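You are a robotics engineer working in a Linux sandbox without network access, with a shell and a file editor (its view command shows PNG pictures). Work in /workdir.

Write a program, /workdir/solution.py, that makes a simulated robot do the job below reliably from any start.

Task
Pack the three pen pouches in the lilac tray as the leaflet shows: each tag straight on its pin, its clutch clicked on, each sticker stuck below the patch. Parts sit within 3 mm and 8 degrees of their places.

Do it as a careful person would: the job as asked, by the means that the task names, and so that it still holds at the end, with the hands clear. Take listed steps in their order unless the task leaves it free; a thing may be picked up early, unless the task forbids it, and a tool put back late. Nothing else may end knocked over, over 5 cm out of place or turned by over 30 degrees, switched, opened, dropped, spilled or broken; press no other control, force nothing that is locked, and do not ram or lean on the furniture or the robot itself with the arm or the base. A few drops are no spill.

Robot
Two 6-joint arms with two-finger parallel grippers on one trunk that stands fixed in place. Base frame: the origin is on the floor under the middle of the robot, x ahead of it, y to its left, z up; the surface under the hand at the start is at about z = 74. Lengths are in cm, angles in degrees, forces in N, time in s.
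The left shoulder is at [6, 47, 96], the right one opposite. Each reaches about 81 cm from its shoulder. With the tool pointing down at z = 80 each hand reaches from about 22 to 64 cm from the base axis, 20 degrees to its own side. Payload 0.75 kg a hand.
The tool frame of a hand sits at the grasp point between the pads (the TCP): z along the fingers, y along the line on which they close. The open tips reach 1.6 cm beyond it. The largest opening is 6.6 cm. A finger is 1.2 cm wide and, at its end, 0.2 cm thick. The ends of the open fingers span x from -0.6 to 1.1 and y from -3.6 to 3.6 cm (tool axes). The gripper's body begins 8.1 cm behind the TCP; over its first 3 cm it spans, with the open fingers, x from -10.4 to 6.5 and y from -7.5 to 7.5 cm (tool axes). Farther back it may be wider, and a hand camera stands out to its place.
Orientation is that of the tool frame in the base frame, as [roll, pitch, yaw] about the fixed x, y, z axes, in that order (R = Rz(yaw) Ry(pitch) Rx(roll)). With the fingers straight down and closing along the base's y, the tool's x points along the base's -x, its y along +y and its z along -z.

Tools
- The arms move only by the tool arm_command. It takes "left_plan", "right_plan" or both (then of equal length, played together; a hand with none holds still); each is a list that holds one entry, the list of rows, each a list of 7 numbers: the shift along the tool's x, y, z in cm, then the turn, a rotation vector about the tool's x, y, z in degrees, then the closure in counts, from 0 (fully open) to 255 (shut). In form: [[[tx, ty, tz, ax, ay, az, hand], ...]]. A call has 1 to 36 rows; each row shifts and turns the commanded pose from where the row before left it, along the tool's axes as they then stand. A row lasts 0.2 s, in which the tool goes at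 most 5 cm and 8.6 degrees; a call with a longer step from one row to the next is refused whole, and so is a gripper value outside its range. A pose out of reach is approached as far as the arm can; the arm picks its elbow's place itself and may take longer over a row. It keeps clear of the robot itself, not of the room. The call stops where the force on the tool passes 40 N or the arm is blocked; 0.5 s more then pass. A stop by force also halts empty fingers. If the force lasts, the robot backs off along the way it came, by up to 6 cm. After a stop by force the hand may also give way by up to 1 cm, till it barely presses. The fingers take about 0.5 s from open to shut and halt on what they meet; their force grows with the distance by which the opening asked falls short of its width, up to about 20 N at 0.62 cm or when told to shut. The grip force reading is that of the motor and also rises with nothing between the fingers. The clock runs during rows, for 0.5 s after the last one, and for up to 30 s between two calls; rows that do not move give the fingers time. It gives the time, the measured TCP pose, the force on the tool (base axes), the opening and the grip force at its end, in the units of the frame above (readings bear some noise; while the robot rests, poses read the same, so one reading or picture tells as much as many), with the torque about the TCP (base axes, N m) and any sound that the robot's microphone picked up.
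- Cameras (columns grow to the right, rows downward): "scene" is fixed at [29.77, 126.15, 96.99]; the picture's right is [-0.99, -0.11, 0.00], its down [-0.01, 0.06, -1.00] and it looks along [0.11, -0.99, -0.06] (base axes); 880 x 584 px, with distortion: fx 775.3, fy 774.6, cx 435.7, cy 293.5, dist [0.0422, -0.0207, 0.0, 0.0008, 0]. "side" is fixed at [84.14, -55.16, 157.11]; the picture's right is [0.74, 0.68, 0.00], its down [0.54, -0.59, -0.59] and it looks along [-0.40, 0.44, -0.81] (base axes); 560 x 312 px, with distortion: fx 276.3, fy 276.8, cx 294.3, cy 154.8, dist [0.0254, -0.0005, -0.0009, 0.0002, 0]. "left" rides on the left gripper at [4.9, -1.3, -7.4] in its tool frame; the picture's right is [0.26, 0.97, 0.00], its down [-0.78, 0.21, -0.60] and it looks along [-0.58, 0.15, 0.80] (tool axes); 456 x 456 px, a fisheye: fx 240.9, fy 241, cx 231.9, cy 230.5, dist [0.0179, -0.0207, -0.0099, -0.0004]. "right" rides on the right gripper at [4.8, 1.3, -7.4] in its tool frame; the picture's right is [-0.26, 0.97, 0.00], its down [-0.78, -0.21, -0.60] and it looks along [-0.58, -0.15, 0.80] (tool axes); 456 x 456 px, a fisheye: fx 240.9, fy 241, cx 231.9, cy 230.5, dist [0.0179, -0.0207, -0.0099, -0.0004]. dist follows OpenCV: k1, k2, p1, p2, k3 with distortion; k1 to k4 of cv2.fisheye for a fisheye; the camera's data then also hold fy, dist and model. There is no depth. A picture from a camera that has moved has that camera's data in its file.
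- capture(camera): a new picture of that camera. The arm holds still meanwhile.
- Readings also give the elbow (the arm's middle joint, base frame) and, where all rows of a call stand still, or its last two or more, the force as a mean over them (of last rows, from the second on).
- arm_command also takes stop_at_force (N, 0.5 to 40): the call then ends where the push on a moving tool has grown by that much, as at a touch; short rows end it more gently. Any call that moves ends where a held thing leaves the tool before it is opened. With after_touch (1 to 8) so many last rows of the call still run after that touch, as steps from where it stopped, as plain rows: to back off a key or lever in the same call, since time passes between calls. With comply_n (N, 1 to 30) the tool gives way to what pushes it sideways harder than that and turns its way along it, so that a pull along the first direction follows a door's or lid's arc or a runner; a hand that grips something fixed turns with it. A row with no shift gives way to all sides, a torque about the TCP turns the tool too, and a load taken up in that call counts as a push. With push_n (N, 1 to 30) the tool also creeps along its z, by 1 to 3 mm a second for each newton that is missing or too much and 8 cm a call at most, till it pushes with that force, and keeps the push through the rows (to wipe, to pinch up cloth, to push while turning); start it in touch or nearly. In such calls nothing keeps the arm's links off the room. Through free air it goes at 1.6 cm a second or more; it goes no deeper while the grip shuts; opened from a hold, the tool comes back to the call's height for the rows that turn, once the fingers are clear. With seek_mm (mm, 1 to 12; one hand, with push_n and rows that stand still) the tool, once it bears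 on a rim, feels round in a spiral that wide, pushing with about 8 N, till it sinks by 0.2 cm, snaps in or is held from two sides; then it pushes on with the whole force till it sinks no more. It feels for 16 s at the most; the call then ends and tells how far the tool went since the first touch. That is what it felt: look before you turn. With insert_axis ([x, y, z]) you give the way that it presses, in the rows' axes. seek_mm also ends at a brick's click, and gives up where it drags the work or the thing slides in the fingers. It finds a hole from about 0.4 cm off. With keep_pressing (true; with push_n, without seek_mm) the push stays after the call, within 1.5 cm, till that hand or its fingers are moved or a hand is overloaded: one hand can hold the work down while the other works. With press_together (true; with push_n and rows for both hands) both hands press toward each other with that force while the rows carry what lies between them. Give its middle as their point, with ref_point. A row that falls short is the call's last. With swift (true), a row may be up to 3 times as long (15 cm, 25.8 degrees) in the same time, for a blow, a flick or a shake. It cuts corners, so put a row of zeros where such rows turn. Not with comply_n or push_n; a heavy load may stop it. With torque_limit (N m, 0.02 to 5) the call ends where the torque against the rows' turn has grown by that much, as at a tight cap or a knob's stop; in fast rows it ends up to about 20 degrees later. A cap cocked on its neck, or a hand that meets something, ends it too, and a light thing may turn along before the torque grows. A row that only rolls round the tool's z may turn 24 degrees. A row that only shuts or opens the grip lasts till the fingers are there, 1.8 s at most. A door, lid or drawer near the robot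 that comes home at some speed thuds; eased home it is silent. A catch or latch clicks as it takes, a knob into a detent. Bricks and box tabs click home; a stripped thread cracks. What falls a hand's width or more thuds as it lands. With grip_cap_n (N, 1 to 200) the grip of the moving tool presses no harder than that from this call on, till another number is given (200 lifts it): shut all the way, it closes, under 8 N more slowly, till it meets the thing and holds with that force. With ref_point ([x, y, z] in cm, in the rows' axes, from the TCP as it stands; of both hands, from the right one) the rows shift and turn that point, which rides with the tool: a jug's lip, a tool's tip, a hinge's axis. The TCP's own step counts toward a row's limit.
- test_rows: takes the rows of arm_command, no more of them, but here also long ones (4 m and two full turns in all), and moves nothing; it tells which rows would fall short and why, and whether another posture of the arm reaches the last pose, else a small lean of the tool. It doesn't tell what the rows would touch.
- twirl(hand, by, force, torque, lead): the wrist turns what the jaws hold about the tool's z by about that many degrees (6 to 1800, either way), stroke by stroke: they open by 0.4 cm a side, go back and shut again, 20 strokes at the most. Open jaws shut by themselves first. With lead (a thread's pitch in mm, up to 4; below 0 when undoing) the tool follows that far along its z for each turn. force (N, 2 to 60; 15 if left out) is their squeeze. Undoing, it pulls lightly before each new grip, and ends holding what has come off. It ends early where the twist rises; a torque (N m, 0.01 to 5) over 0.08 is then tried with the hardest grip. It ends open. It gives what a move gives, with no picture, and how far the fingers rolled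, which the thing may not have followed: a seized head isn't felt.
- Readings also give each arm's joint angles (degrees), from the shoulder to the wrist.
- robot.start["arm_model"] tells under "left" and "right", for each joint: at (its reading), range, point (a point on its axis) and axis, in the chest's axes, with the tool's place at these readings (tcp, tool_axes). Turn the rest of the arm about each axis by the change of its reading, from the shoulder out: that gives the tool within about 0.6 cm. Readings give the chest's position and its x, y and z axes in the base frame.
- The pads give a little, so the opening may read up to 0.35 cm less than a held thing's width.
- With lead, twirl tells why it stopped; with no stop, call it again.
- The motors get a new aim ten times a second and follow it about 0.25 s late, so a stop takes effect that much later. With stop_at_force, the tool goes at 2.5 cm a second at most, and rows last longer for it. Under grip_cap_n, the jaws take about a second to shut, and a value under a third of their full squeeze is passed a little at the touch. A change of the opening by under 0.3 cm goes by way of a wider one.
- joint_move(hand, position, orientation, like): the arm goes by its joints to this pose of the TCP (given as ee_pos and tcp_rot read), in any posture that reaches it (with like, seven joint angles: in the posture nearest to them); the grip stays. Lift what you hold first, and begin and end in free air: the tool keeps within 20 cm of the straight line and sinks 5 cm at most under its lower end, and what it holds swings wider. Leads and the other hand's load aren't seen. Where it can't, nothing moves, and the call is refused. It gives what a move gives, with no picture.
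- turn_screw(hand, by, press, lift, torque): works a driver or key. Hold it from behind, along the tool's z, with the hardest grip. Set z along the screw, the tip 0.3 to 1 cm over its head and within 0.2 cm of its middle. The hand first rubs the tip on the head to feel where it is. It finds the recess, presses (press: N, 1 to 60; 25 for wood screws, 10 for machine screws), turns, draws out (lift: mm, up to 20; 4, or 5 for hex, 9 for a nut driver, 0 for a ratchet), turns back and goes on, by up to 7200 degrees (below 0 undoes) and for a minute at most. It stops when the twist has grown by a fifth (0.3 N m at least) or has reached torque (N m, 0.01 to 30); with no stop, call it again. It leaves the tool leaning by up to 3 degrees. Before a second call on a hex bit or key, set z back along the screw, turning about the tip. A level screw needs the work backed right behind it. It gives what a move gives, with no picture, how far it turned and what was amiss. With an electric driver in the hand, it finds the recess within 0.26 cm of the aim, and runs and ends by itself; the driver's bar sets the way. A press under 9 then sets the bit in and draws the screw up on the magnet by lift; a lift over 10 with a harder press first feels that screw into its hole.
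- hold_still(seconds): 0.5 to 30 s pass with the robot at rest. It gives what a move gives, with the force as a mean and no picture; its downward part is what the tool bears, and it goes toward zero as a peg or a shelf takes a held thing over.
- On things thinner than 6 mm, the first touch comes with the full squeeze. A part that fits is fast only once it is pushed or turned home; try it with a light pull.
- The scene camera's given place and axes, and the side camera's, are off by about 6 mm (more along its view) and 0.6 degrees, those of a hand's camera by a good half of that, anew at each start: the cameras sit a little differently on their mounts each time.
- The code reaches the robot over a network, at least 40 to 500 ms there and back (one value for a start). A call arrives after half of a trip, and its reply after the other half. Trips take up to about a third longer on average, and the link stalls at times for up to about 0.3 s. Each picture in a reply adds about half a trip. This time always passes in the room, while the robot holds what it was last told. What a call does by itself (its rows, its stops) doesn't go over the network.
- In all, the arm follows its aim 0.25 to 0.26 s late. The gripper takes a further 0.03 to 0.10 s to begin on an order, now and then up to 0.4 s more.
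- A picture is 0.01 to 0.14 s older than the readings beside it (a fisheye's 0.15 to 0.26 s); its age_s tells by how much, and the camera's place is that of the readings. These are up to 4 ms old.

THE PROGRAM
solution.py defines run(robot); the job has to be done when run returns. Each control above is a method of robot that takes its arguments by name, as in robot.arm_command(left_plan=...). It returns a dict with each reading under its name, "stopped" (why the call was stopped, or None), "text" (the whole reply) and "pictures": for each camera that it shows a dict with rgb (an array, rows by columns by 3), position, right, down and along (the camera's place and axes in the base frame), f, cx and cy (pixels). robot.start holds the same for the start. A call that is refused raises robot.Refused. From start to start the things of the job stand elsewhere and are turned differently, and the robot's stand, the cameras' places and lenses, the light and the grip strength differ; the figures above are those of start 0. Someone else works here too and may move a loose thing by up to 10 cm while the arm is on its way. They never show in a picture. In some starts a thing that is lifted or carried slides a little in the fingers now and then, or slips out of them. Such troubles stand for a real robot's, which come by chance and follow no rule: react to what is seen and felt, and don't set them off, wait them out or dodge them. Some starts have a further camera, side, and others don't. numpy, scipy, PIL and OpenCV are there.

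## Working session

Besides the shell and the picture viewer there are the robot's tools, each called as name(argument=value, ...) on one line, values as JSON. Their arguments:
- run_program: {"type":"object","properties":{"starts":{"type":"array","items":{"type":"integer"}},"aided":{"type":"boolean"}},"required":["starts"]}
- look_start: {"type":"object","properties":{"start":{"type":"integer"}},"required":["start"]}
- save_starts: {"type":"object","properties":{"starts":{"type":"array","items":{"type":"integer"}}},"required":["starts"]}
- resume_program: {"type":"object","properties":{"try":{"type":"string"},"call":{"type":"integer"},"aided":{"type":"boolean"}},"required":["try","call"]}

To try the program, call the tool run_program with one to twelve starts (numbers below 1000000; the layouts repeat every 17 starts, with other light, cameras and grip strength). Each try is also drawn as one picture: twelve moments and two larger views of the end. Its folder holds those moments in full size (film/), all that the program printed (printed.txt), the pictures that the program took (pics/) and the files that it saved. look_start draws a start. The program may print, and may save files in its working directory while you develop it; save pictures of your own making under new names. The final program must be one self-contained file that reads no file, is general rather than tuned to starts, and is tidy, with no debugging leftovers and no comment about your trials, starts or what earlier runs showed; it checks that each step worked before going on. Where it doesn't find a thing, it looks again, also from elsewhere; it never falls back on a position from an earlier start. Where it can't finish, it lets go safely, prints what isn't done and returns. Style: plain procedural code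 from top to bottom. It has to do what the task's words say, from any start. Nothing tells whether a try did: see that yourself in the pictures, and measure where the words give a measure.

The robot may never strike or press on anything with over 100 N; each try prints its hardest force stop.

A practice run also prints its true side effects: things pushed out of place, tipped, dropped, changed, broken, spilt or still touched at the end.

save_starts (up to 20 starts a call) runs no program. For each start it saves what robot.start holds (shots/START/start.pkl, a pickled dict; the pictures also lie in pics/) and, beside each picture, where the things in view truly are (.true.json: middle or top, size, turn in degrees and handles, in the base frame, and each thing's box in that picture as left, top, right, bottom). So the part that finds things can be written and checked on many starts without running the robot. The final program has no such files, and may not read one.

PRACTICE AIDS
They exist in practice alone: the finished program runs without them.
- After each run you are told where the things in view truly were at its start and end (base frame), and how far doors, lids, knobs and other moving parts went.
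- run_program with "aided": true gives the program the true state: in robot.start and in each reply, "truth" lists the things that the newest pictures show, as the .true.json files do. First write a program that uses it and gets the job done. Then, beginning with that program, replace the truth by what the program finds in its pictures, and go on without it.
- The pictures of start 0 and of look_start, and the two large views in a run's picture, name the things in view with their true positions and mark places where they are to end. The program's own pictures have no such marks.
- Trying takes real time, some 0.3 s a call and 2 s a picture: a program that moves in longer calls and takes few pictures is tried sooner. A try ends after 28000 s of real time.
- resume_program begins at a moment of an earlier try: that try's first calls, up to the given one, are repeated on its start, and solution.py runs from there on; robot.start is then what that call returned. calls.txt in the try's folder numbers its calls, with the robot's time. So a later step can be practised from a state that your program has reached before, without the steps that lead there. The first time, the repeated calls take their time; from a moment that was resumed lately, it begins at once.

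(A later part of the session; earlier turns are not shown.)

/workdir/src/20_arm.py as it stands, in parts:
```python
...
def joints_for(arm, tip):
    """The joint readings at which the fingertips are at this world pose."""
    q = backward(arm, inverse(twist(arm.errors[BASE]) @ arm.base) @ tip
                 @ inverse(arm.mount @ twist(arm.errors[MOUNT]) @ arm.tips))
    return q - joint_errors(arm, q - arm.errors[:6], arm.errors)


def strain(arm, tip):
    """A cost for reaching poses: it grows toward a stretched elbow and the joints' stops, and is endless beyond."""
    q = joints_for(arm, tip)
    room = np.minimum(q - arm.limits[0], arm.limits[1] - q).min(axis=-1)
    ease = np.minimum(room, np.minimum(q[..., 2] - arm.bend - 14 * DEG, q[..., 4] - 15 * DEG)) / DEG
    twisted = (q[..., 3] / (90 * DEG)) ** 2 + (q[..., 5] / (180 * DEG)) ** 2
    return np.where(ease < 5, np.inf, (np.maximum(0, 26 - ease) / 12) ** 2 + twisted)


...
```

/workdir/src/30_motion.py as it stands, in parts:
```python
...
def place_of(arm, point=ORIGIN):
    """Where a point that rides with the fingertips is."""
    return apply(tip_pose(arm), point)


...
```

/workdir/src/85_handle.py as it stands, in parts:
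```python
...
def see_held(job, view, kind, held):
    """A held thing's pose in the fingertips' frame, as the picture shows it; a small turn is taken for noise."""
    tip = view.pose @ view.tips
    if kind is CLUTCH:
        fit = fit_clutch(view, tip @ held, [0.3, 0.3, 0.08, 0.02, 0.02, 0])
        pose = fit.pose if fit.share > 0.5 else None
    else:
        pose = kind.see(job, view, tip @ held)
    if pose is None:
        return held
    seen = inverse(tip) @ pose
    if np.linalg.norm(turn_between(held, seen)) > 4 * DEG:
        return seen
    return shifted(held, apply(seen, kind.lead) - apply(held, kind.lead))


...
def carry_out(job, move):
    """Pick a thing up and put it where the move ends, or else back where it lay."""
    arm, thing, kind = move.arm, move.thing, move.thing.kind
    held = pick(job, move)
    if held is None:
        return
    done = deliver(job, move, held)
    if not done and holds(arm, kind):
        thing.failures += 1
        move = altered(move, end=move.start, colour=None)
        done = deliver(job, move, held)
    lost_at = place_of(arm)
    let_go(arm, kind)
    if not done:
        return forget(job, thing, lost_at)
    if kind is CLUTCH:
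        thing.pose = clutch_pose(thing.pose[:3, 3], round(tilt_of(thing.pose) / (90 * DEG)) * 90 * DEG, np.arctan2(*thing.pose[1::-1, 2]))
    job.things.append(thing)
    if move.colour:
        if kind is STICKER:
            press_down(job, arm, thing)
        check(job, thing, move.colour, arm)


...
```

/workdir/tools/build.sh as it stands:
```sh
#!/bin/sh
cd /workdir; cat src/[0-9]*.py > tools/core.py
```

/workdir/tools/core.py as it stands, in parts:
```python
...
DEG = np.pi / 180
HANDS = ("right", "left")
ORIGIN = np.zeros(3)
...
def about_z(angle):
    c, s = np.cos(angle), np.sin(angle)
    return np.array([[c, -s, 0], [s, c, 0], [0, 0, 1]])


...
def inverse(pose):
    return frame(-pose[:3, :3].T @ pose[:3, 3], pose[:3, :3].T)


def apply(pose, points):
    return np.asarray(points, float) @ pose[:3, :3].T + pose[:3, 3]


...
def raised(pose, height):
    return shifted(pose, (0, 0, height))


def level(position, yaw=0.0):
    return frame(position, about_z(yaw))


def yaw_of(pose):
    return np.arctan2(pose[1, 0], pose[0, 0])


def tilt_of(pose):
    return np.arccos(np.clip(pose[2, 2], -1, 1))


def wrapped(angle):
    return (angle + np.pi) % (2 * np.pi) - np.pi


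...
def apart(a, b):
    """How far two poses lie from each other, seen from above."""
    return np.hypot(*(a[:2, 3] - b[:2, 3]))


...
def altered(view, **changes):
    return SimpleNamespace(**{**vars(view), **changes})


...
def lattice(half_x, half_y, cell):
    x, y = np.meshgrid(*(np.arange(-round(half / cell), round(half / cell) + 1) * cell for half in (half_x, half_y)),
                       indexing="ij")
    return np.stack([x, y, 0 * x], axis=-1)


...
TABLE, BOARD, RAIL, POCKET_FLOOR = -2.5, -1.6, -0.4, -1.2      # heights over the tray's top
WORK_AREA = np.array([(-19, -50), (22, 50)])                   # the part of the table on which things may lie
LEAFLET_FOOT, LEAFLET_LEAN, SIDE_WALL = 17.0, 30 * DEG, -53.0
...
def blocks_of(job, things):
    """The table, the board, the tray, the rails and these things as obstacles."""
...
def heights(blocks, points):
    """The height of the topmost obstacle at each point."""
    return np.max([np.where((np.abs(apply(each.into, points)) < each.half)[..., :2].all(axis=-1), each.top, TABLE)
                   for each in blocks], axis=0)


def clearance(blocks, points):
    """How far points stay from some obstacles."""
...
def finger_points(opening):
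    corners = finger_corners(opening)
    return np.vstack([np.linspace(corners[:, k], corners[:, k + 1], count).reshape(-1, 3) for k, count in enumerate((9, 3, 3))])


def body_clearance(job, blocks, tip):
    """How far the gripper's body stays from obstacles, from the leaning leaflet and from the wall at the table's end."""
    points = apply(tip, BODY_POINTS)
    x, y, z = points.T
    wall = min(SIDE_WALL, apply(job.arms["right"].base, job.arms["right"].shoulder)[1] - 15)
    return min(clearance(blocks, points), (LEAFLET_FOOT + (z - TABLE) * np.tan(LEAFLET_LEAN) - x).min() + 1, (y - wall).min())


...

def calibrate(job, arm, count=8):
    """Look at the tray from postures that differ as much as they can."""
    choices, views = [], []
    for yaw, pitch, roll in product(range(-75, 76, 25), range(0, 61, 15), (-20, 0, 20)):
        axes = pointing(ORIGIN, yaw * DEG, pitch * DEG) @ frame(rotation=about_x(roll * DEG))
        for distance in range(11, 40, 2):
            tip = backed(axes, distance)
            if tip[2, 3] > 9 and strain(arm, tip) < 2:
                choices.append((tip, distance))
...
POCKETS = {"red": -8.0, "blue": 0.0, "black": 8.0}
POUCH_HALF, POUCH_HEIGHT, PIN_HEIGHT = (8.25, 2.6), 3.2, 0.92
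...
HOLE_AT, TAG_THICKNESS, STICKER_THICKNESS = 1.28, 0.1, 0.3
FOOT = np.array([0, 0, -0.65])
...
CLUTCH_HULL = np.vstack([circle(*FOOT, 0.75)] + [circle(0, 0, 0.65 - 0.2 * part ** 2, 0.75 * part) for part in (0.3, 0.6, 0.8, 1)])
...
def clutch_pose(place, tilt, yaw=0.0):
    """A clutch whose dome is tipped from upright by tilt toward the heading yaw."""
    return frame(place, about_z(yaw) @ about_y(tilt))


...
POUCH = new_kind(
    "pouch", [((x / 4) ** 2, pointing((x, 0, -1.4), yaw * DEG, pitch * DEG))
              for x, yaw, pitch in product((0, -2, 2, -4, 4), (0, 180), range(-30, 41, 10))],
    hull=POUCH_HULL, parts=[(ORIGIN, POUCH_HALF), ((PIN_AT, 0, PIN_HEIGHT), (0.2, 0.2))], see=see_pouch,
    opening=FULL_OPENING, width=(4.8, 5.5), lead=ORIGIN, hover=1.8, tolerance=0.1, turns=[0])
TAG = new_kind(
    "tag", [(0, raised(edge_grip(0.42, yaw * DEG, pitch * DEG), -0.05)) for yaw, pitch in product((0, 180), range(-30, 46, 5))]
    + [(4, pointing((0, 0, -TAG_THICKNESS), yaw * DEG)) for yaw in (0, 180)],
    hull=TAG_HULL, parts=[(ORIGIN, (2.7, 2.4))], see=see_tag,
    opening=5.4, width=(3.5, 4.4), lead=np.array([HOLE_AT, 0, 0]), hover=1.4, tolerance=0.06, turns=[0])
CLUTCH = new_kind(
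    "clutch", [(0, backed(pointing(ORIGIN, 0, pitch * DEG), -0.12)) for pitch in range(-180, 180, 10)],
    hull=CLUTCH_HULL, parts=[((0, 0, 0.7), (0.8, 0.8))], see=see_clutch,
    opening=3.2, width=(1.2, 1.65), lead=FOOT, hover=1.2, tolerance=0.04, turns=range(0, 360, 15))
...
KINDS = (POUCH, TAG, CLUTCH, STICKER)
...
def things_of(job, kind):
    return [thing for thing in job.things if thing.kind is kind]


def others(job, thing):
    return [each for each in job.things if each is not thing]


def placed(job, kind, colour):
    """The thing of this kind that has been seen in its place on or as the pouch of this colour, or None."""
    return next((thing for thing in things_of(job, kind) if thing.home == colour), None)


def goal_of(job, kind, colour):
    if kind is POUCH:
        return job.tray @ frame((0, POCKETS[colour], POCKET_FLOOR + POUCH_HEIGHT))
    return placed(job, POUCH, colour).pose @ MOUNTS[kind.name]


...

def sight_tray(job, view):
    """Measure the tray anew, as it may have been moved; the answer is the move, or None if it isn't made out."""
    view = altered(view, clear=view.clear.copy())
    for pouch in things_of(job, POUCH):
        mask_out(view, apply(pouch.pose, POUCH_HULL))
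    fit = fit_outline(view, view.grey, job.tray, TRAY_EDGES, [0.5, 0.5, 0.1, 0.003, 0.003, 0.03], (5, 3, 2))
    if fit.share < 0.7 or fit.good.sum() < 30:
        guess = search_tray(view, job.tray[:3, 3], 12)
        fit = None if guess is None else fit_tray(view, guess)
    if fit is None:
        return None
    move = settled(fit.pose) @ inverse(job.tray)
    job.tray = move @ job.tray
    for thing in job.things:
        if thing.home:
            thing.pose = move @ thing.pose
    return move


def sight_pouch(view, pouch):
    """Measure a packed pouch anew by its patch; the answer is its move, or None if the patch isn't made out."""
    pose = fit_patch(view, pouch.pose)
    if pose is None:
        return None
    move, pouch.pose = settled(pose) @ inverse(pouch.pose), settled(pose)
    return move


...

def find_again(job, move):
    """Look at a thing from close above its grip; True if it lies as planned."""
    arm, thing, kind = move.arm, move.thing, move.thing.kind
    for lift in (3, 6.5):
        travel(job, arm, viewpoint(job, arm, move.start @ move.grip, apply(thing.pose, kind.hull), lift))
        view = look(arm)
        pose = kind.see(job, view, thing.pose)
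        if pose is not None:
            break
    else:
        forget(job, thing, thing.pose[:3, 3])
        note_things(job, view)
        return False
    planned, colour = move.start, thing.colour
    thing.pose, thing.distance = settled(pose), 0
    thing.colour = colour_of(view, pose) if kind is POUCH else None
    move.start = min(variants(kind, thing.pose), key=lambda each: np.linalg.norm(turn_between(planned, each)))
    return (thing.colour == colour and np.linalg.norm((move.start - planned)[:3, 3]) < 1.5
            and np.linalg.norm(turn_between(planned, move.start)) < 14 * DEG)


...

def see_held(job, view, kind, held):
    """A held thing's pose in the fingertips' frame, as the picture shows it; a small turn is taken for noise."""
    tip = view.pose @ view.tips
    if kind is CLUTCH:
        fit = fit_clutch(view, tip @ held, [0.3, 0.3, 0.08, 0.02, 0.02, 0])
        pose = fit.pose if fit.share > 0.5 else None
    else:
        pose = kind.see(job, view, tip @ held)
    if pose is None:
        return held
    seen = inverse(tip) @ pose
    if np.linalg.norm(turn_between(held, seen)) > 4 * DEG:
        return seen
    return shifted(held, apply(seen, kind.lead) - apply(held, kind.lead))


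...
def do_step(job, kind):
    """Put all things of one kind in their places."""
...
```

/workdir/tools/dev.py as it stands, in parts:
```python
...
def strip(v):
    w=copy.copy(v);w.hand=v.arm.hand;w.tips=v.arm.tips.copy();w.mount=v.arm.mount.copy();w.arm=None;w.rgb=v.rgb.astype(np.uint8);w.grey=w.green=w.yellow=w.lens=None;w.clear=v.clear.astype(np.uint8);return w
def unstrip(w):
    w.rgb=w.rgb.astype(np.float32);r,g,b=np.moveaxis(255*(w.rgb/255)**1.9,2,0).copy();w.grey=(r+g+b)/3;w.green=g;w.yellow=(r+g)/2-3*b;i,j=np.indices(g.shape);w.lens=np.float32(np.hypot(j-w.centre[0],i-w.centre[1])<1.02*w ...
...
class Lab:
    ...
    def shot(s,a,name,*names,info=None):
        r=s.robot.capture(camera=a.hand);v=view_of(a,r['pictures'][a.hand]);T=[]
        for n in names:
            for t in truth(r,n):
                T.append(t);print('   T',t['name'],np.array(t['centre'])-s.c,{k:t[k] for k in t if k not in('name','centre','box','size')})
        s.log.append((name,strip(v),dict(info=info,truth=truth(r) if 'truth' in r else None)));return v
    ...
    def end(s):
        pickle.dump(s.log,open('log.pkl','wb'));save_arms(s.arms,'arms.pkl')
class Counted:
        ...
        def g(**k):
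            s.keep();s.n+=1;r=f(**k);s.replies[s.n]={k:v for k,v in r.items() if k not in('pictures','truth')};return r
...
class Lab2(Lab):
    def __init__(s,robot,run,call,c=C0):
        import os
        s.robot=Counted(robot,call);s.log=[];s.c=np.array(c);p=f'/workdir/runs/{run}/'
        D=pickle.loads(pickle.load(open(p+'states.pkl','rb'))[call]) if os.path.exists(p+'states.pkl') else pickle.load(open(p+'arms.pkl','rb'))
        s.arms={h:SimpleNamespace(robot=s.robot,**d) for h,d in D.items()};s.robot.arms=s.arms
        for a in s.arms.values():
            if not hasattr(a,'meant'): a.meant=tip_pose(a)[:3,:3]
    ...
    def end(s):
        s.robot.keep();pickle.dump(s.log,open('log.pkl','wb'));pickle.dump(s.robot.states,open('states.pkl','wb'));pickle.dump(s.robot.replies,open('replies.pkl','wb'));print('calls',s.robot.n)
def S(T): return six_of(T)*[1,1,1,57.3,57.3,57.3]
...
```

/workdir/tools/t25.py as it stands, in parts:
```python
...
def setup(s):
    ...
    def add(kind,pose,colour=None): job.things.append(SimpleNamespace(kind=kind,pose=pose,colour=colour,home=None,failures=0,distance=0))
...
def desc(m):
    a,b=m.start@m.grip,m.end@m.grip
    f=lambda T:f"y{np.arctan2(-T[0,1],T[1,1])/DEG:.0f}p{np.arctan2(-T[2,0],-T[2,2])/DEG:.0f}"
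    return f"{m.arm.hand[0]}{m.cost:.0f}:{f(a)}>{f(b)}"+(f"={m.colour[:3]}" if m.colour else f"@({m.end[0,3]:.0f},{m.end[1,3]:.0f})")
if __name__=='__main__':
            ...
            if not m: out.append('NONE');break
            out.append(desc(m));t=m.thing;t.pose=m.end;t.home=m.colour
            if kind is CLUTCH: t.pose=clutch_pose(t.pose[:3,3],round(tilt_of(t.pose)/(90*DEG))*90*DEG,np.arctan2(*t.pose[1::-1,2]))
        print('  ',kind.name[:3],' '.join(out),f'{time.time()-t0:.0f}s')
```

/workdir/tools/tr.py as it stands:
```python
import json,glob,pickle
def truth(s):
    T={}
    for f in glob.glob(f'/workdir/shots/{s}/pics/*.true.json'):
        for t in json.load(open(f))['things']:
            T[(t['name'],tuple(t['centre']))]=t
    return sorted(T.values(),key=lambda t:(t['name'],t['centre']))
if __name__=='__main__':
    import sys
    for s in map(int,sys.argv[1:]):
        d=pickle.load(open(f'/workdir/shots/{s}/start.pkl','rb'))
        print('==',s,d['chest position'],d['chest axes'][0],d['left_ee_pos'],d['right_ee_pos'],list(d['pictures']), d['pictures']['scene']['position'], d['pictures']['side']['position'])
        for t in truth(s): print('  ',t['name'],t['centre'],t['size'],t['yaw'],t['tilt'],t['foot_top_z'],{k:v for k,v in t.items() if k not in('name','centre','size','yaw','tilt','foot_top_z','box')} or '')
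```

```bash
cd /workdir && python - <<'E'
p='src/20_arm.py';s=open(p).read()
s=s.replace("q[..., 4] - 15 * DEG)) / DEG","2 * q[..., 4] - 20 * DEG)) / DEG").replace("(q[..., 5] / (180 * DEG)) ** 2","(q[..., 5] / (140 * DEG)) ** 2")
open(p,'w').write(s)
p='src/85_handle.py';s=open(p).read()
s=s.replace('''    if kind is CLUTCH:
        thing.pose = clutch_pose(thing.pose[:3, 3], round(tilt_of(thing.pose) / (90 * DEG)) * 90 * DEG, np.arctan2(*thing.pose[1::-1, 2]))
    job.things.append(thing)
''','''    thing.pose = thing.pose @ inverse(move.end) @ move.rest
    job.things.append(thing)
''').replace("altered(move, end=move.start, colour=None)","altered(move, end=move.start, rest=move.start, colour=None)")
open(p,'w').write(s)
p='tools/t25.py';s=open(p).read()
s=s.replace("t.pose=m.end;","t.pose=m.rest;").replace("            if kind is CLUTCH: t.pose=clutch_pose(t.pose[:3,3],round(tilt_of(t.pose)/(90*DEG))*90*DEG,np.arctan2(*t.pose[1::-1,2]))\n","")
open(p,'w').write(s)
E
cat > src/80_plan.py <<'E'
# ---------------------------------------------------------------- planning

HAND_OVER = 4.0                       # the cost of putting a thing down on its way, to take it anew


def variants(kind, poses):
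    """The poses in which a thing would look the same."""
    return poses[..., None, :, :] @ np.array([level(ORIGIN, turn * DEG) for turn in kind.turns])


def holding_costs(job, kind, poses):
    """What it costs to hold a thing in each of these poses, with each grip and each arm."""
    up = np.einsum("...k,gkj->...gj", poses[..., 2, :3], kind.grips[:, :3, :3])
    pitch = np.arctan2(-up[..., 0], -up[..., 2]) / DEG
    usable = np.nonzero((-39 < pitch) & (pitch < 47) & (np.abs(up[..., 1]) < 0.22))
    tips = poses[usable[:-1]] @ kind.grips[usable[-1]]
    costs = np.full((*pitch.shape, len(job.arms)), np.inf)
    costs[usable] = np.transpose([strain(arm, tips) + ((pitch[usable] - 8) / 40) ** 2 for arm in job.arms.values()])
    return costs + kind.grip_costs[:, None] / 2


def crowding(job, thing, pose, grip, putting):
    """A cost for holding a thing in this pose among the others; endless where the hand doesn't fit."""
    blocks = blocks_of(job, others(job, thing))
    points = apply(pose @ grip, np.vstack([finger_points(gap) for gap in (thing.kind.opening, thing.kind.width[0] + 0.3)]))
    fingers = clearance(blocks, points + (0, 0, 0.55))
    body = body_clearance(job, blocks_of(job, others(job, thing) + [altered(thing, pose=pose)]), pose @ grip)
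    if fingers < 0 or body < 0.6 or not putting and clearance(blocks, points) < -0.15:
        return np.inf
    return 2 * max(0, 0.7 - fingers) + max(0, 2.5 - body) / 2


def cheapest_way(taking, putting, tolls):
    """The cheapest chain from site 0 of taking to site 0 of putting: its cost, and each leg's sites, grip and arm."""
    to_go = np.r_[0, np.full(len(tolls), np.inf)]
    for _ in range(4):
        onward = putting + to_go[:, None, None]
        totals = taking + onward.min(axis=0)
        to_go[1:] = totals[1:].min(axis=(1, 2)) + tolls
    legs, site = [], 0
    while np.isfinite(totals[0].min()) and (site or not legs):
        grip, arm = np.unravel_index(np.argmin(totals[site]), totals.shape[1:])
        legs.append((site, np.argmin(onward[:, grip, arm]), grip, arm))
        site = legs[-1][1]
    return totals[0].min(), legs


def plan(job, thing, goal, stages=()):
    """The first move of the cheapest way to take a thing to a goal.

    Each stage is a pose in which the thing may be let go on the way and the pose in which it then lies.
    Only the holds of the best way so far are checked for room, till that way stays the best.
    """
    kind = thing.kind
    sites = np.array([[thing.pose] + [rest for _, rest in stages], [goal] + [end for end, _ in stages]])
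    poses = variants(kind, sites)
    costs = holding_costs(job, kind, poses)
    best, checked = costs.min(axis=2), set()
    tolls = np.array([HAND_OVER + (apart(thing.pose, end) + apart(end, goal)) / 50 for end, _ in stages])
    for _ in range(500):
        cost, legs = cheapest_way(*best, tolls)
        if not legs:
            break
        holds = [(putting, site, np.argmin(costs[putting, site, :, grip, arm]), grip)
                 for *ends, grip, arm in legs for putting, site in enumerate(ends)]
        if checked.issuperset(holds):
            _, site, grip, arm = legs[0]
            return SimpleNamespace(thing=thing, arm=job.arms[HANDS[arm]], grip=kind.grips[grip], cost=cost, direct=site == 0,
                                   start=poses[holds[0][:3]], end=poses[holds[1][:3]],
                                   rest=sites[0, site] if site else poses[holds[1][:3]])
        for hold in set(holds) - checked:
            costs[hold] += crowding(job, thing, poses[hold[:3]], kind.grips[hold[3]], hold[0])
            best[hold[:2]] = costs[hold[:2]].min(axis=0)
            checked.add(hold)
    return None


def free_spots(job, thing, half, yaws, spacing=2.5):
    """Level poses on the bare table or board with room for a rectangle."""
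    blocks, spots = blocks_of(job, others(job, thing)), []
    places = lattice(15, 45, spacing).reshape(-1, 3) - (0.7, 0, 0)
    for yaw in yaws:
        points = places[:, None] + lattice(*half, 0.7).reshape(-1, 3) @ about_z(yaw * DEG).T
        ground = heights(blocks, points)
        free = ((np.ptp(ground, axis=1) < 0.05) & (ground[:, 0] < BOARD + 0.05)
                & (points[..., 0].min(axis=1) > WORK_AREA[0, 0]) & (points[..., 0].max(axis=1) < LEAFLET_FOOT - 2))
        spots += [level((x, y, z), yaw * DEG) for (x, y, _), z in zip(places[free], ground[free, 0])]
    return spots


def is_vacant(job, thing, pose, half, floor):
    return heights(blocks_of(job, others(job, thing)), apply(pose, lattice(*half, 0.7))).max() < floor + 0.05


def pouch_stages(job, pouch):
    """A pouch can wait in a free pocket, either way round, or on a bare spot."""
    pockets = [goal_of(job, POUCH, colour) @ level(ORIGIN, yaw) for colour in POCKETS for yaw in (0, np.pi)]
    poses = ([pocket for pocket in pockets if is_vacant(job, pouch, pocket, (7.7, 2.1), POCKET_FLOOR)]
             + [raised(spot, POUCH_HEIGHT) for spot in free_spots(job, pouch, (9.1, 3.5), range(0, 360, 30))])
    return list(zip(poses, poses))


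def tag_stages(job, tag):
    """A tag can wait where its notches stay free: on a rail, or across the gap between two packed pouches."""
    row = [placed(job, POUCH, colour) for colour in POCKETS]
    gaps = [(a.pose[:3, 3] + b.pose[:3, 3]) / 2 for a, b in zip(row[:-1], row[1:]) if a and b]
    poses = [level(gap + job.tray[:3, :3] @ (x, 0, TAG_THICKNESS), yaw_of(job.tray) + turn * DEG)
             for gap, x, turn in product(gaps, (-4.6, -3, -1.5), (90, -90))]
    poses += [raised(inverse(rail.into), TAG_THICKNESS) for rail in job.rails]
    poses = [pose for pose in poses if is_vacant(job, tag, pose, (2.8, 2.1), pose[2, 3] - 0.08)]
    return list(zip(poses, poses))


def clutch_stages(job, clutch):
    """A clutch can wait on a bare spot.  Let go 20 degrees short of lying or of standing, it falls the rest of the way."""
    stages = [(raised(spot, -FOOT[2]),) * 2 for spot in free_spots(job, clutch, (2.1, 2.1), [0])]
    if tilt_of(clutch.pose) > 45 * DEG:
        lifts = {tilt: -apply(clutch_pose(ORIGIN, tilt * DEG), CLUTCH_HULL)[:, 2].min() for tilt in (0, 20, 90, 110)}
        for spot, yaw, tilts in product(free_spots(job, clutch, (2.8, 2.8), [0], 5), range(0, 360, 45), ((110, 90), (20, 0))):
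            stages.append([clutch_pose(raised(spot, lifts[tilt])[:3, 3], tilt * DEG, yaw * DEG) for tilt in tilts])
    return stages


def plan_for(job, thing, colour):
    goal = goal_of(job, thing.kind, colour)
    if thing.kind is POUCH and (thing.colour != colour or not is_vacant(job, thing, goal, (7.7, 2.1), POCKET_FLOOR)):
        return None
    move = plan(job, thing, goal)
    stages = {"pouch": pouch_stages, "tag": tag_stages, "clutch": clutch_stages}.get(thing.kind.name)
    if stages and (move is None or move.cost > HAND_OVER + 2):
        move = plan(job, thing, goal, stages(job, thing))
    return move and altered(move, colour=colour if move.direct else None)


def open_places(job, kind):
    """The colours that are ready for a thing of this kind, those farthest from where such things lie first."""
    needs = {"pouch": [], "tag": [POUCH], "clutch": [POUCH, TAG], "sticker": [POUCH]}[kind.name]
    colours = [colour for colour in POCKETS if not placed(job, kind, colour) and all(placed(job, need, colour) for need in needs)]
    loose = [thing.pose for thing in things_of(job, kind) if not thing.home]
    return sorted(colours, key=lambda colour: -sum(apart(pose, goal_of(job, kind, colour)) for pose in loose))


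def next_move(job, kind):
    for colour in open_places(job, kind):
        moves = [plan_for(job, thing, colour) for thing in things_of(job, kind) if not thing.home]
        if any(moves):
            return min(filter(None, moves), key=lambda move: move.cost + 2 * move.thing.failures)
    return None


E
sh tools/build.sh; timeout 550 python tools/t25.py
```

```text
== 0
   pou l9:y7p20>y-0p20@(0,8) r1:y-0p10>y-0p10=red r4:y-1p20>y-0p20=blu l4:y2p20>y-0p20=bla 1s
   tag r2:y-0p20>y-0p20=bla r1:y-0p10>y-0p10=blu r1:y-0p5>y-0p5=red 2s
   clu r0:y-1p20>y45p20=bla r0:y14p10>y45p10=blu r1:y44p0>y45p0=red 2s
   sti r1:y-0p5>y-0p5=bla r1:y-0p5>y-0p5=blu r1:y-0p5>y-0p5=red 2s
== 1
   pou l18:y-23p10>y-0p10@(-8,45) l13:y-0p-30>y180p-30@(0,8) r1:y-0p20>y-0p20=red r7:y-1p40>y-0p40=blu l6:y-17p30>y-0p30=bla 4s
   tag r3:y-0p25>y-0p25=bla r2:y-0p15>y-0p15=blu r1:y-0p5>y-0p5=red 4s
   clu r2:y14p20>y45p20=bla r1:y89p10>y45p10=blu r4:y-1p40>y90p40=red 4s
   sti r1:y-0p15>y-0p15=bla r1:y-0p5>y-0p5=blu r1:y-0p5>y-0p5=red 5s
== 2
   pou l16:y6p20>y-0p20@(0,0) r6:y-0p40>y-0p40=red l3:y12p30>y-0p30=blu l2:y4p-10>y180p-10=bla 3s
   tag r13:y180p20>y90p20@(-5,-4) l4:y-90p35>y-0p35=bla r5:y-0p35>y-0p35=red NONE 3s
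   clu l1:y-61p30>y-45p30=bla r2:y29p30>y45p30=red 3s
   sti r7:y50p40>y50p40=bla r4:y40p25>y40p25=blu r1:y10p15>y10p15=red 4s
== 3
   pou l11:y11p-30>y180p-30@(0,0) r2:y-0p20>y-0p20=red l4:y-1p30>y-0p30=blu l1:y2p20>y-0p20=bla 1s
   tag r10:y180p20>y90p20@(-5,4) l3:y-90p25>y-0p25=bla r4:y-0p30>y-0p30=blu r2:y-0p20>y-0p20=red 1s
   clu l2:y-76p20>y-45p20=bla r3:y-61p30>y45p30=blu 1s
   sti r3:y30p25>y30p25=bla r1:y-0p15>y-0p15=blu r1:y-0p5>y-0p5=red 2s
== 4
   pou l25:y6p40>y-0p40@(0,0) r10:y-0p20>y-0p20@(-3,-28) r2:y-0p-10>y180p-10=red l7:y-1p40>y-0p40=blu l4:y-1p-10>y180p-10=bla 4s
   tag r15:y180p25>y90p25@(-5,4) l5:y-90p35>y-0p35=bla r3:y-0p30>y-0p30=red NONE 4s
   clu r8:y59p10>y60p10@(-16,-2) l2:y-60p30>y-45p30=bla r5:y29p30>y45p30=red 5s
   sti r4:y30p30>y30p30=bla r2:y10p20>y10p20=blu r1:y-0p10>y-0p10=red 5s
== 5
   pou l5:y-6p20>y-0p20=red l1:y-1p10>y-0p10=blu l0:y4p0>y-0p0=bla 0s
   tag r7:y180p10>y90p10@(-5,-4) l2:y-90p15>y-0p15=bla r5:y-0p30>y-0p30=blu r2:y-0p15>y-0p15=red 0s
   clu r6:y-1p0>y75p0@(-16,-5) l0:y-60p10>y-45p10=bla l16:y-31p40>y45p-30@(-16,15) l8:y-135p-30>y-104p41@(4,20) l1:y-30p20>y-45p20=blu r16:y89p40>y-45p-30@(-1,-25) r8:y-45p40>y-59p-31@(4,-25) r0:y30p20>y45p20=red 7s
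   sti r5:y50p25>y50p25=bla r2:y10p15>y10p15=blu r1:y-0p5>y-0p5=red 8s
== 6
   pou r3:y-1p20>y-0p20=blu l9:y-59p20>y-0p20@(-3,18) r2:y-0p20>y-0p20=red l6:y-5p10>y-90p10@(-8,22) r1:y90p20>y-0p20=bla 4s
   tag r2:y-0p20>y-0p20=bla r1:y-0p10>y-0p10=blu r1:y-0p5>y-0p5=red 4s
   clu r2:y104p20>y45p20=bla r2:y89p-10>y135p-10=blu r3:y-1p30>y45p30=red 4s
   sti r1:y-0p5>y-0p5=bla r1:y-0p5>y-0p5=blu r1:y-0p5>y-0p5=red 5s
== 7
   pou l8:y2p10>y-0p10@(0,8) r2:y-0p20>y-0p20=red l7:y-1p40>y-0p40=blu l1:y2p20>y-0p20=bla 3s
   tag r4:y-0p25>y-0p25=bla r2:y-0p15>y-0p15=blu r1:y-0p5>y-0p5=red 3s
   clu r2:y14p20>y45p20=bla r2:y-1p10>y45p10=blu r3:y-1p30>y45p30=red 3s
   sti r1:y-0p15>y-0p15=bla r1:y-0p5>y-0p5=blu r1:y-0p5>y-0p5=red 4s
== 8
   pou l13:y-38p-20>y180p-20@(0,0) r2:y-0p20>y-0p20=red l4:y-1p30>y-0p30=blu l1:y2p20>y-0p20=bla 1s
   tag r10:y180p20>y90p20@(-5,4) l3:y-90p25>y-0p25=bla r4:y-0p30>y-0p30=blu r2:y-0p20>y-0p20=red 2s
   clu r5:y59p40>y45p40=bla r3:y104p30>y45p30=blu 2s
   sti r3:y30p25>y30p25=bla r1:y-0p15>y-0p15=blu r1:y-0p5>y-0p5=red 2s
== 9
   pou r2:y-1p20>y-0p20=blu l8:y76p10>y-0p10@(-3,18) r1:y-0p10>y-0p10=red l6:y-178p0>y-90p0@(-8,22) r1:y90p20>y-0p20=bla 4s
   tag r1:y-0p15>y-0p15=bla r1:y-0p5>y-0p5=blu r1:y-0p5>y-0p5=red 4s
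   clu r0:y14p10>y45p10=bla r0:y14p0>y45p0=blu r1:y89p-10>y45p-10=red 5s
   sti r1:y-0p5>y-0p5=bla r1:y-0p5>y-0p5=blu r1:y-0p5>y-0p5=red 5s
== 10
   pou r3:y-153p-20>y-0p-20=red r0:y35p10>y-0p10=blu l6:y-5p10>y-90p10@(-8,28) r1:y90p10>y180p10=bla 1s
   tag r1:y-0p5>y-0p5=bla r1:y-0p5>y-0p5=blu r1:y-0p5>y-0p5=red 2s
   clu r0:y44p0>y45p0=bla r1:y-1p10>y45p10=blu r16:y-1p-30>y-90p40@(4,-25) r8:y-90p-30>y-90p40@(4,-25) r0:y-15p0>y45p0=red 4s
   sti r1:y-0p5>y-0p5=bla r1:y-0p5>y-0p5=blu r1:y-0p5>y-0p5=red 5s
== 11
   pou l22:y-10p-20>y180p-20@(0,8) l14:y-0p40>y-0p40@(0,0) r3:y-0p30>y-0p30=red l7:y-1p40>y-0p40=blu l2:y2p20>y-0p20=bla 4s
   tag r15:y180p25>y90p25@(-5,4) l5:y-90p35>y-0p35=bla r3:y-0p30>y-0p30=red NONE 4s
   clu l3:y-61p30>y-45p30=bla r2:y14p20>y45p20=red 5s
   sti r4:y30p30>y30p30=bla r2:y10p20>y10p20=blu r1:y-0p10>y-0p10=red 5s
== 12
   pou l8:y-0p20>y-0p20@(0,8) r2:y-0p20>y-0p20=red l7:y-1p40>y-0p40=blu l2:y33p10>y-0p10=bla 3s
   tag r4:y-0p25>y-0p25=bla r2:y-0p15>y-0p15=blu r1:y-0p5>y-0p5=red 3s
   clu r3:y44p20>y45p20=bla r2:y-1p-10>y180p-10=blu NONE 5s
   sti r1:y-0p15>y-0p15=bla r1:y-0p5>y-0p5=blu r1:y-0p5>y-0p5=red 5s
== 13
   pou l9:y-158p10>y-0p10@(0,8) r2:y-0p20>y-0p20=red l10:y-7p20>y-0p20@(0,8) r4:y-0p10>y180p10=blu l1:y2p20>y-0p20=bla 3s
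   tag r4:y-0p25>y-0p25=bla r2:y-0p15>y-0p15=blu r1:y-0p5>y-0p5=red 3s
   clu r1:y44p30>y45p30=bla r0:y-1p20>y45p20=blu r1:y-1p10>y45p10=red 3s
   sti r1:y-0p15>y-0p15=bla r1:y-0p5>y-0p5=blu r1:y-0p5>y-0p5=red 3s
== 14
   pou l18:y-31p10>y-0p10@(-8,45) l13:y-0p-30>y180p-30@(0,8) r1:y-0p20>y-0p20=red r7:y5p40>y-0p40=blu l6:y5p30>y-0p30=bla 4s
   tag r3:y-0p25>y-0p25=bla r2:y-0p15>y-0p15=blu r1:y-0p5>y-0p5=red 4s
   clu r2:y59p30>y45p30=bla r1:y-61p10>y45p10=blu r3:y-1p20>y45p20=red 4s
   sti r1:y-0p15>y-0p15=bla r1:y-0p5>y-0p5=blu r1:y-0p5>y-0p5=red 5s
== 15
   pou l10:y-9p20>y-0p20@(0,8) r1:y180p-10>y-0p-10=red l8:y-2p10>y60p10@(-3,22) r2:y60p30>y-0p30=blu l4:y-25p-20>y180p-20=bla 3s
   tag r2:y-0p20>y-0p20=bla r1:y-0p10>y-0p10=blu r1:y-0p5>y-0p5=red 3s
   clu r0:y-1p20>y45p20=bla r0:y14p10>y45p10=blu r1:y-1p20>y45p20=red 3s
   sti r1:y-0p5>y-0p5=bla r1:y-0p5>y-0p5=blu r1:y-0p5>y-0p5=red 3s
== 16
   pou l9:y78p30>y-0p30@(0,8) r1:y-0p10>y-0p10=red r5:y-1p20>y-0p20=blu l4:y-84p20>y-0p20=bla 1s
   tag r2:y-0p20>y-0p20=bla r1:y-0p10>y-0p10=blu r1:y-0p5>y-0p5=red 2s
   clu r1:y74p20>y45p20=bla r1:y89p0>y45p0=blu r2:y29p20>y45p20=red 2s
   sti r1:y-0p5>y-0p5=bla r1:y-0p5>y-0p5=blu r1:y-0p5>y-0p5=red 2s
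```

```bash
cd /workdir && cat > /tmp/d.py <<'E'
import sys;sys.path.insert(0,'/workdir/tools')
from t25 import *
for s in (4,2):
  job=setup(s)
  for t in things_of(job,POUCH): t.pose=goal_of(job,POUCH,t.colour);t.home=t.colour
  t=things_of(job,TAG)[1];g=goal_of(job,TAG,'blue')
  for h,a in job.arms.items():
    for k in range(11,16):
        gr=TAG.grips[k];print(s,h,-30+5*k,joints_for(a,g@gr)/DEG,np.round([strain(a,g@gr),crowding(job,t,g,gr,1),strain(a,t.pose@gr),crowding(job,t,t.pose,gr,0)],1),joints_for(a,t.pose@gr)/DEG)
print(a.upper,a.fore,a.wrist,a.bend/DEG)
E
python /tmp/d.py
```

```text
4 right 25 [ 45.61  75.85  13.31 -18.42  73.52  48.14] [inf 1.  0.3 0. ] [ 33.97  38.57  93.48 -28.36  29.8   56.45]
4 right 30 [ 46.67  76.57  13.31 -22.86  69.96  50.7 ] [inf 1.  0.5 0. ] [ 35.12  37.82  97.14 -41.66  25.62  70.02]
4 right 35 [ 47.73  71.61  25.12 -29.02  61.29  56.85] [inf 1.  0.8 0. ] [ 36.29  37.51 100.43 -58.86  23.37  87.62]
4 right 40 [ 48.76  67.3   35.94 -36.81  53.92  64.81] [inf 1.2 1.3 0.2] [ 37.46  37.65 103.32 -77.65  23.64 106.91]
4 right 45 [ 49.76  65.23  42.57 -45.46  49.33  73.25] [inf 1.6 1.9 0.6] [ 38.6   38.25 105.78 -94.19  26.35 124.05]
4 left 25 [ 48.65  75.97  13.3  -19.3   74.4   51.17] [inf  1. inf  0.] [ 61.08  78.01  13.3  -22.4   76.94  63.91]
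4 left 30 [ 49.7   76.66  13.3  -23.85  71.09  53.68] [inf  1. inf  0.] [ 62.1   78.61  13.3  -27.37  74.72  66.27]
4 left 35 [ 50.74  77.49  13.3  -28.73  67.94  56.61] [inf  1. inf  0.] [ 63.11  79.32  13.3  -32.52  72.69  68.9 ]
4 left 40 [ 51.76  78.47  13.3  -33.95  64.99  59.96] [inf 1.2 inf 0.2] [ 64.08  80.15  13.3  -37.86  70.88  71.78]
4 left 45 [ 52.73  79.6   13.3  -39.56  62.31  63.76] [inf 1.6 inf 0.6] [ 65.    81.09  13.3  -43.37  69.33  74.9 ]
2 right 25 [ 48.65  75.97  13.31 -19.31  74.4   51.18] [inf 1.  0.3 0. ] [ 38.87  42.95  84.56 -27.14  35.57  58.72]
2 right 30 [ 49.71  76.65  13.31 -23.86  71.1   53.69] [inf 1.  0.4 0. ] [ 40.08  42.08  88.32 -38.09  31.46  69.78]
2 right 35 [ 50.75  77.49  13.31 -28.73  67.94  56.62] [inf 1.  0.7 0. ] [ 41.3   41.64  91.67 -51.63  28.88  83.55]
2 right 40 [ 51.77  78.47  13.31 -33.96  65.    59.97] [inf 1.2 1.  0.2] [ 42.51  41.64  94.59 -66.71  28.26  98.95]
2 right 45 [ 52.74  79.6   13.31 -39.57  62.31  63.77] [inf 1.6 1.5 0.6] [ 43.69  42.09  97.05 -81.26  29.69 113.92]
2 left 25 [ 45.61  75.87  13.31 -18.43  73.52  48.15] [inf  1. inf  0.] [ 59.21  78.02  13.31 -22.04  76.22  62.14]
2 left 30 [ 46.68  76.59  13.31 -22.86  69.95  50.72] [inf  1. inf  0.] [ 60.28  78.66  13.31 -26.98  73.84  64.61]
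2 left 35 [ 47.73  71.56  25.24 -29.04  61.23  56.9 ] [inf  1. inf  0.] [ 61.33  79.42  13.31 -32.13  71.65  67.37]
2 left 40 [ 48.77  67.28  36.01 -36.84  53.89  64.85] [inf 1.2 inf 0.2] [ 62.34  80.3   13.31 -37.5   69.7   70.42]
2 left 45 [ 49.77  65.22  42.62 -45.48  49.31  73.29] [inf 1.6 inf 0.6] [ 63.3   81.3   13.31 -43.08  68.02  73.74]
30.583063940684557 30.00180994540163 19.973389797427977 11.226870490769338
```

```bash
cd /workdir && python - <<'E'
p='src/20_arm.py';s=open(p).read()
s=s.replace("room = np.minimum(q - arm.limits[0], arm.limits[1] - q).min(axis=-1)","room = 2.5 * np.minimum(q - arm.limits[0], arm.limits[1] - q).min(axis=-1)")
open(p,'w').write(s)
E
sh tools/build.sh; python tools/t25.py 1 2 4 11 | cut -c1-200; python - <<'E'
import sys;sys.path.insert(0,'/workdir/tools')
from tr import truth
import numpy as np,json,glob
from PIL import Image
for t in truth(12):
    if 'clutch' in t['name']: print(t)
ims=[]
for f in sorted(glob.glob('/workdir/shots/12/pics/*.true.json')):
    T=json.load(open(f));T=T['things'] if isinstance(T,dict) else T
    for t in T:
        if 'clutch' in t['name'] and t['tilt']>45:
            im=Image.open(f.replace('.true.json','.png'));l,tp,r,b=t['box'];c=((l+r)//2,(tp+b)//2);print(f,t['box'])
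            ims.append(im.crop((c[0]-25,c[1]-25,c[0]+25,c[1]+25)).resize((300,300),Image.BICUBIC))
o=Image.new('RGB',(300*len(ims),300))
for k,i in enumerate(ims): o.paste(i,(300*k,0))
o.save('/workdir/v/a.png')
E
```

```text
== 1
   pou l15:y-23p10>y-0p10@(-3,42) l10:y-0p-30>y180p-30@(0,8) r0:y-0p10>y-0p10=red r5:y-1p40>y-0p40=blu l4:y-17p30>y-0p30=bla 3s
   tag r2:y-0p25>y-0p25=bla r1:y-0p10>y-0p10=blu r1:y-0p5>y-0p5=red 3s
   clu r1:y14p20>y45p20=bla r1:y89p10>y45p10=blu r4:y-16p40>y-45p40=red 3s
   sti r1:y-0p5>y-0p5=bla r1:y-0p5>y-0p5=blu r1:y-0p5>y-0p5=red 3s
== 2
   pou l12:y6p20>y-0p20@(0,0) r4:y-0p40>y-0p40=red l1:y12p30>y-0p30=blu l1:y-176p10>y-0p10=bla 1s
   tag r8:y180p20>y90p20@(-5,-4) l2:y-90p30>y-0p30=bla r16:y-0p-10>y-90p-10@(-5,-4) l6:y-90p40>y-0p40=blu r3:y-0p35>y-0p35=red 2s
   clu l1:y-61p20>y-45p20=bla r5:y-1p40>y45p40=blu r2:y89p30>y45p30=red 2s
   sti r5:y50p40>y50p40=bla r3:y40p25>y40p25=blu r1:y-0p10>y-0p10=red 2s
== 4
   pou l17:y6p10>y-0p10@(-8,42) l12:y-0p-30>y180p-30@(0,0) r1:y-0p30>y-0p30=red l5:y-1p40>y-0p40=blu l2:y179p20>y-0p20=bla 2s
   tag r10:y180p30>y90p30@(-5,4) l3:y-90p35>y-0p35=bla r7:y-0p40>y-0p40=blu r2:y-0p25>y-0p25=red 3s
   clu r6:y14p0>y45p0@(-16,-8) l1:y-60p30>y-45p30=bla r3:y44p40>y45p40=blu 3s
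   sti r3:y30p30>y30p30=bla r1:y-0p20>y-0p20=blu r1:y-0p5>y-0p5=red 3s
== 11
   pou l12:y-10p-30>y180p-30@(0,0) r1:y-0p30>y-0p30=red l5:y-1p40>y-0p40=blu l1:y2p20>y-0p20=bla 1s
   tag r10:y180p30>y90p30@(-5,4) l3:y-90p35>y-0p35=bla r7:y-0p40>y-0p40=blu r2:y-0p25>y-0p25=red 2s
   clu l1:y-61p30>y-45p30=bla r3:y-16p40>y45p40=blu r1:y14p20>y45p20=red 2s
   sti r3:y30p30>y30p30=bla r1:y-0p20>y-0p20=blu r1:y-0p5>y-0p5=red 2s
{'name': 'pin clutch', 'centre': [31.0, -41.1, 75.5], 'size': [1.5, 1.5, 1.3], 'yaw': 140.0, 'tilt': 0, 'foot_top_z': [74.9, 76.2]}
{'name': 'pin clutch', 'centre': [55.5, -32.0, 74.7], 'size': [1.5, 1.5, 1.3], 'yaw': 77.0, 'tilt': 86, 'foot_top_z': [73.7, 75.8], 'box': [1, 168, 7, 176]}
{'name': 'pin clutch', 'centre': [57.5, -13.5, 74.6], 'size': [1.5, 1.5, 1.3], 'yaw': -37.0, 'tilt': 0, 'foot_top_z': [74.0, 75.3]}
/workdir/shots/12/pics/000_left.true.json [1, 168, 7, 176]Traceback (most recent call last):
  File "<stdin>", line 12, in <module>
KeyError: 'box'
```

```bash
cd /workdir && cat > tools/wrap.py <<'E'
"""Development wrapper: logs what core does, and saves the job so that a try can be resumed."""
from dev import *
import io,time,traceback,os
class W: robot=None;log=[];states={};replies={};job=None;lines=[];C=None;truth=None
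class Robot:
    def __init__(s,r,n): s.r=r;s.n=n;s.start=r.start;s.Refused=r.Refused
    def __getattr__(s,name):
        f=getattr(s.r,name)
        def g(**k):
            s.n+=1;r=f(**k)
            if name=='capture': W.truth=truth(r) if 'truth' in r else None
            else:
                W.replies[s.n]={k:v for k,v in r.items() if k not in('pictures','truth','text')};W.replies[s.n]['who']=[f.name for f in traceback.extract_stack()[-7:-2]]
                h='left' if 'left_plan' in k else 'right';W.replies[s.n]['hand']=h
                if r['stopped'] or r.get('heard'): say('  !!',r['stopped'],r.get('heard'),W.replies[s.n]['who'][-3:])
            return r
        return g
def say(*a):
    W.lines.append(f'{W.robot.n} '+' '.join(str(x) for x in a))
class P(pickle.Pickler):
    def persistent_id(s,o):
        if o is W.robot: return 'robot'
        for k in KINDS:
            if o is k: return k.name
        if isinstance(o,SimpleNamespace) and hasattr(o,'grey'): return ('view',{k:v for k,v in vars(o).items() if k in('focal','centre','dist')})
class U(pickle.Unpickler):
    def persistent_load(s,p):
        if p=='robot': return W.robot
        if p[0]=='view':
            v=SimpleNamespace(**p[1]);v.rgb=np.zeros((456,456,3));v.clear=np.zeros((456,456));return unstrip(v)
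        return {k.name:k for k in KINDS}[p]
def dumps(o): b=io.BytesIO();P(b).dump(o);return b.getvalue()
def loads(b): return U(io.BytesIO(b)).load()
def hand(T): return f"y{np.arctan2(-T[0,1],T[1,1])/DEG:.0f}p{np.arctan2(-T[2,0],-T[2,2])/DEG:.0f}"
def pose(T): return None if T is None else f"({T[0,3]:.2f},{T[1,3]:.2f},{T[2,3]:.2f} y{yaw_of(T)/DEG:.0f} t{tilt_of(T)/DEG:.0f})"
def true_of(kind,T):
    if not W.truth or T is None or W.C is None: return ''
    c=[t for t in W.truth if kind.name in t['name'] and 'leaflet' not in t['name']]
    if not c: return ''
    t=min(c,key=lambda t:np.linalg.norm(t['centre']-W.C-T[:3,3]));x=t['centre']-W.C
    return f"T({x[0]:.1f},{x[1]:.1f},{x[2]:.1f} y{wrapped((t['yaw']+90)*DEG)/DEG:.0f} t{t['tilt']})"
def hook(name,after=None,before=None):
    f=getattr(core,name,None)
    if f is None: return
    def g(*a,**k):
        x=before(*a,**k) if before else None
        r=f(*a,**k)
        if after: after(r,x,*a,**k)
        return r
    setattr(core,name,g)
def on_look(v,x,arm):
    names=[f.name for f in traceback.extract_stack()[:-2] if f.name not in('g','look_at')]
    if W.C is None and W.truth:
        t=[t for t in W.truth if 'tray' in t['name']]
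        if t: W.C=np.array([*t[0]['centre'][:2],76.5])
    W.log.append((names[-1],strip(v),dict(call=W.robot.n,truth=W.truth,C=W.C,job=dumps(SimpleNamespace(tray=W.job.tray,rails=W.job.rails,things=W.job.things,arms=None)))))
def keep(job,kind): W.states[W.robot.n]=dumps((job,kind,W.C))
def install():
    hook('new_job',lambda r,x,robot:setattr(W,'job',r))
    hook('look',on_look)
    hook('calibrate',lambda r,x,job,arm:say('cal',arm.hand,len(arm.sightings),np.round(arm.errors[:9]/DEG,1),arm.fingers_seen))
    hook('search',lambda r,x,job,kinds:say('search',' '.join(f"{t.colour or t.kind.name[0]}({t.pose[0,3]:.0f},{t.pose[1,3]:.0f})" for t in job.things if t.kind in kinds)))
    hook('next_move',lambda m,x,job,kind:say('MOVE',kind.name,*((m.arm.hand,f'{m.cost:.0f}',pose(m.start),hand(m.start@m.grip),'>',m.colour or pose(m.end),hand(m.end@m.grip)) if m else ('none',))),keep)
    hook('find_again',lambda r,x,job,m:say(' seen',f'v{len(W.log)-1}',r,pose(m.thing.pose),true_of(m.thing.kind,m.thing.pose)))
    hook('pick',lambda r,x,job,m:say(' picked',pose(None if r is None else m.grip@r),m.arm.opening))
    hook('see_held',lambda r,x,job,v,kind,held,*a,**k:say(' held',f'v{len(W.log)-1}','UNSEEN' if r is held else pose(inverse(held)@r),pose(v.pose@v.tips@r),true_of(kind,v.pose@v.tips@r)))
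    hook('sight_pouch',lambda r,x,v,p:say(' patch',r is not None and pose(p.pose)))
    hook('sight_tray',lambda r,x,job,v:say(' tray',r is not None and pose(job.tray)))
    hook('home_in',lambda r,x,arm,goal,point=ORIGIN,*a,**k:say(' home',r,np.round(place_of(arm,point)-goal,2),f'{W.robot.n-x}c drag {arm.drag:.1f}'),lambda *a,**k:W.robot.n)
    hook('lower',lambda r,x,job,m,held,goal,*a:say(' lowered',r,np.round(place_of(m.arm,apply(held,m.thing.kind.lead))-apply(goal,m.thing.kind.lead),2),m.arm.force))
    hook('check',lambda r,x,job,t,c,*a:say(' CHECK',f'v{len(W.log)-1}',t.kind.name,c,t.home==c,pose(inverse(goal_of(job,t.kind,c))@t.pose),true_of(t.kind,t.pose)))
    hook('forget',lambda r,x,job,t,p:say(' FORGET',t.kind.name))
def main(robot,resume=None,kinds=None,then=None):
    """resume: {start's chest/arm signature is not needed}: (run, call)"""
    t0=time.time();W.robot=Robot(robot,resume[1] if resume else 0);install()
    try:
        if resume:
            job,kind,W.C=loads(pickle.load(open(f'/workdir/runs/{resume[0]}/states.pkl','rb'))[resume[1]]);W.job=job
            if then: then(job)
            else:
                for k in kinds or KINDS[KINDS.index(kind):]: core.do_step(job,k)
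        else: core.run(W.robot)
    except BaseException: say(traceback.format_exc());print(traceback.format_exc()[-900:])
    finally:
        pickle.dump(W.log,open('log.pkl','wb'));pickle.dump(W.states,open('states.pkl','wb'));pickle.dump(W.replies,open('replies.pkl','wb'))
        open('trace.txt','w').write('\n'.join(W.lines)+'\n')
        print('calls',W.robot.n,'views',len(W.log),'real',round(time.time()-t0),'cpu',round(time.process_time()),'home',sum(1 for t in W.job.things if t.home))
E
cat > solution.py <<'E'
import sys;sys.path.insert(0,'/workdir/tools')
import wrap
def run(robot):
    wrap.main(robot)
E
```

```text
(no output)
```

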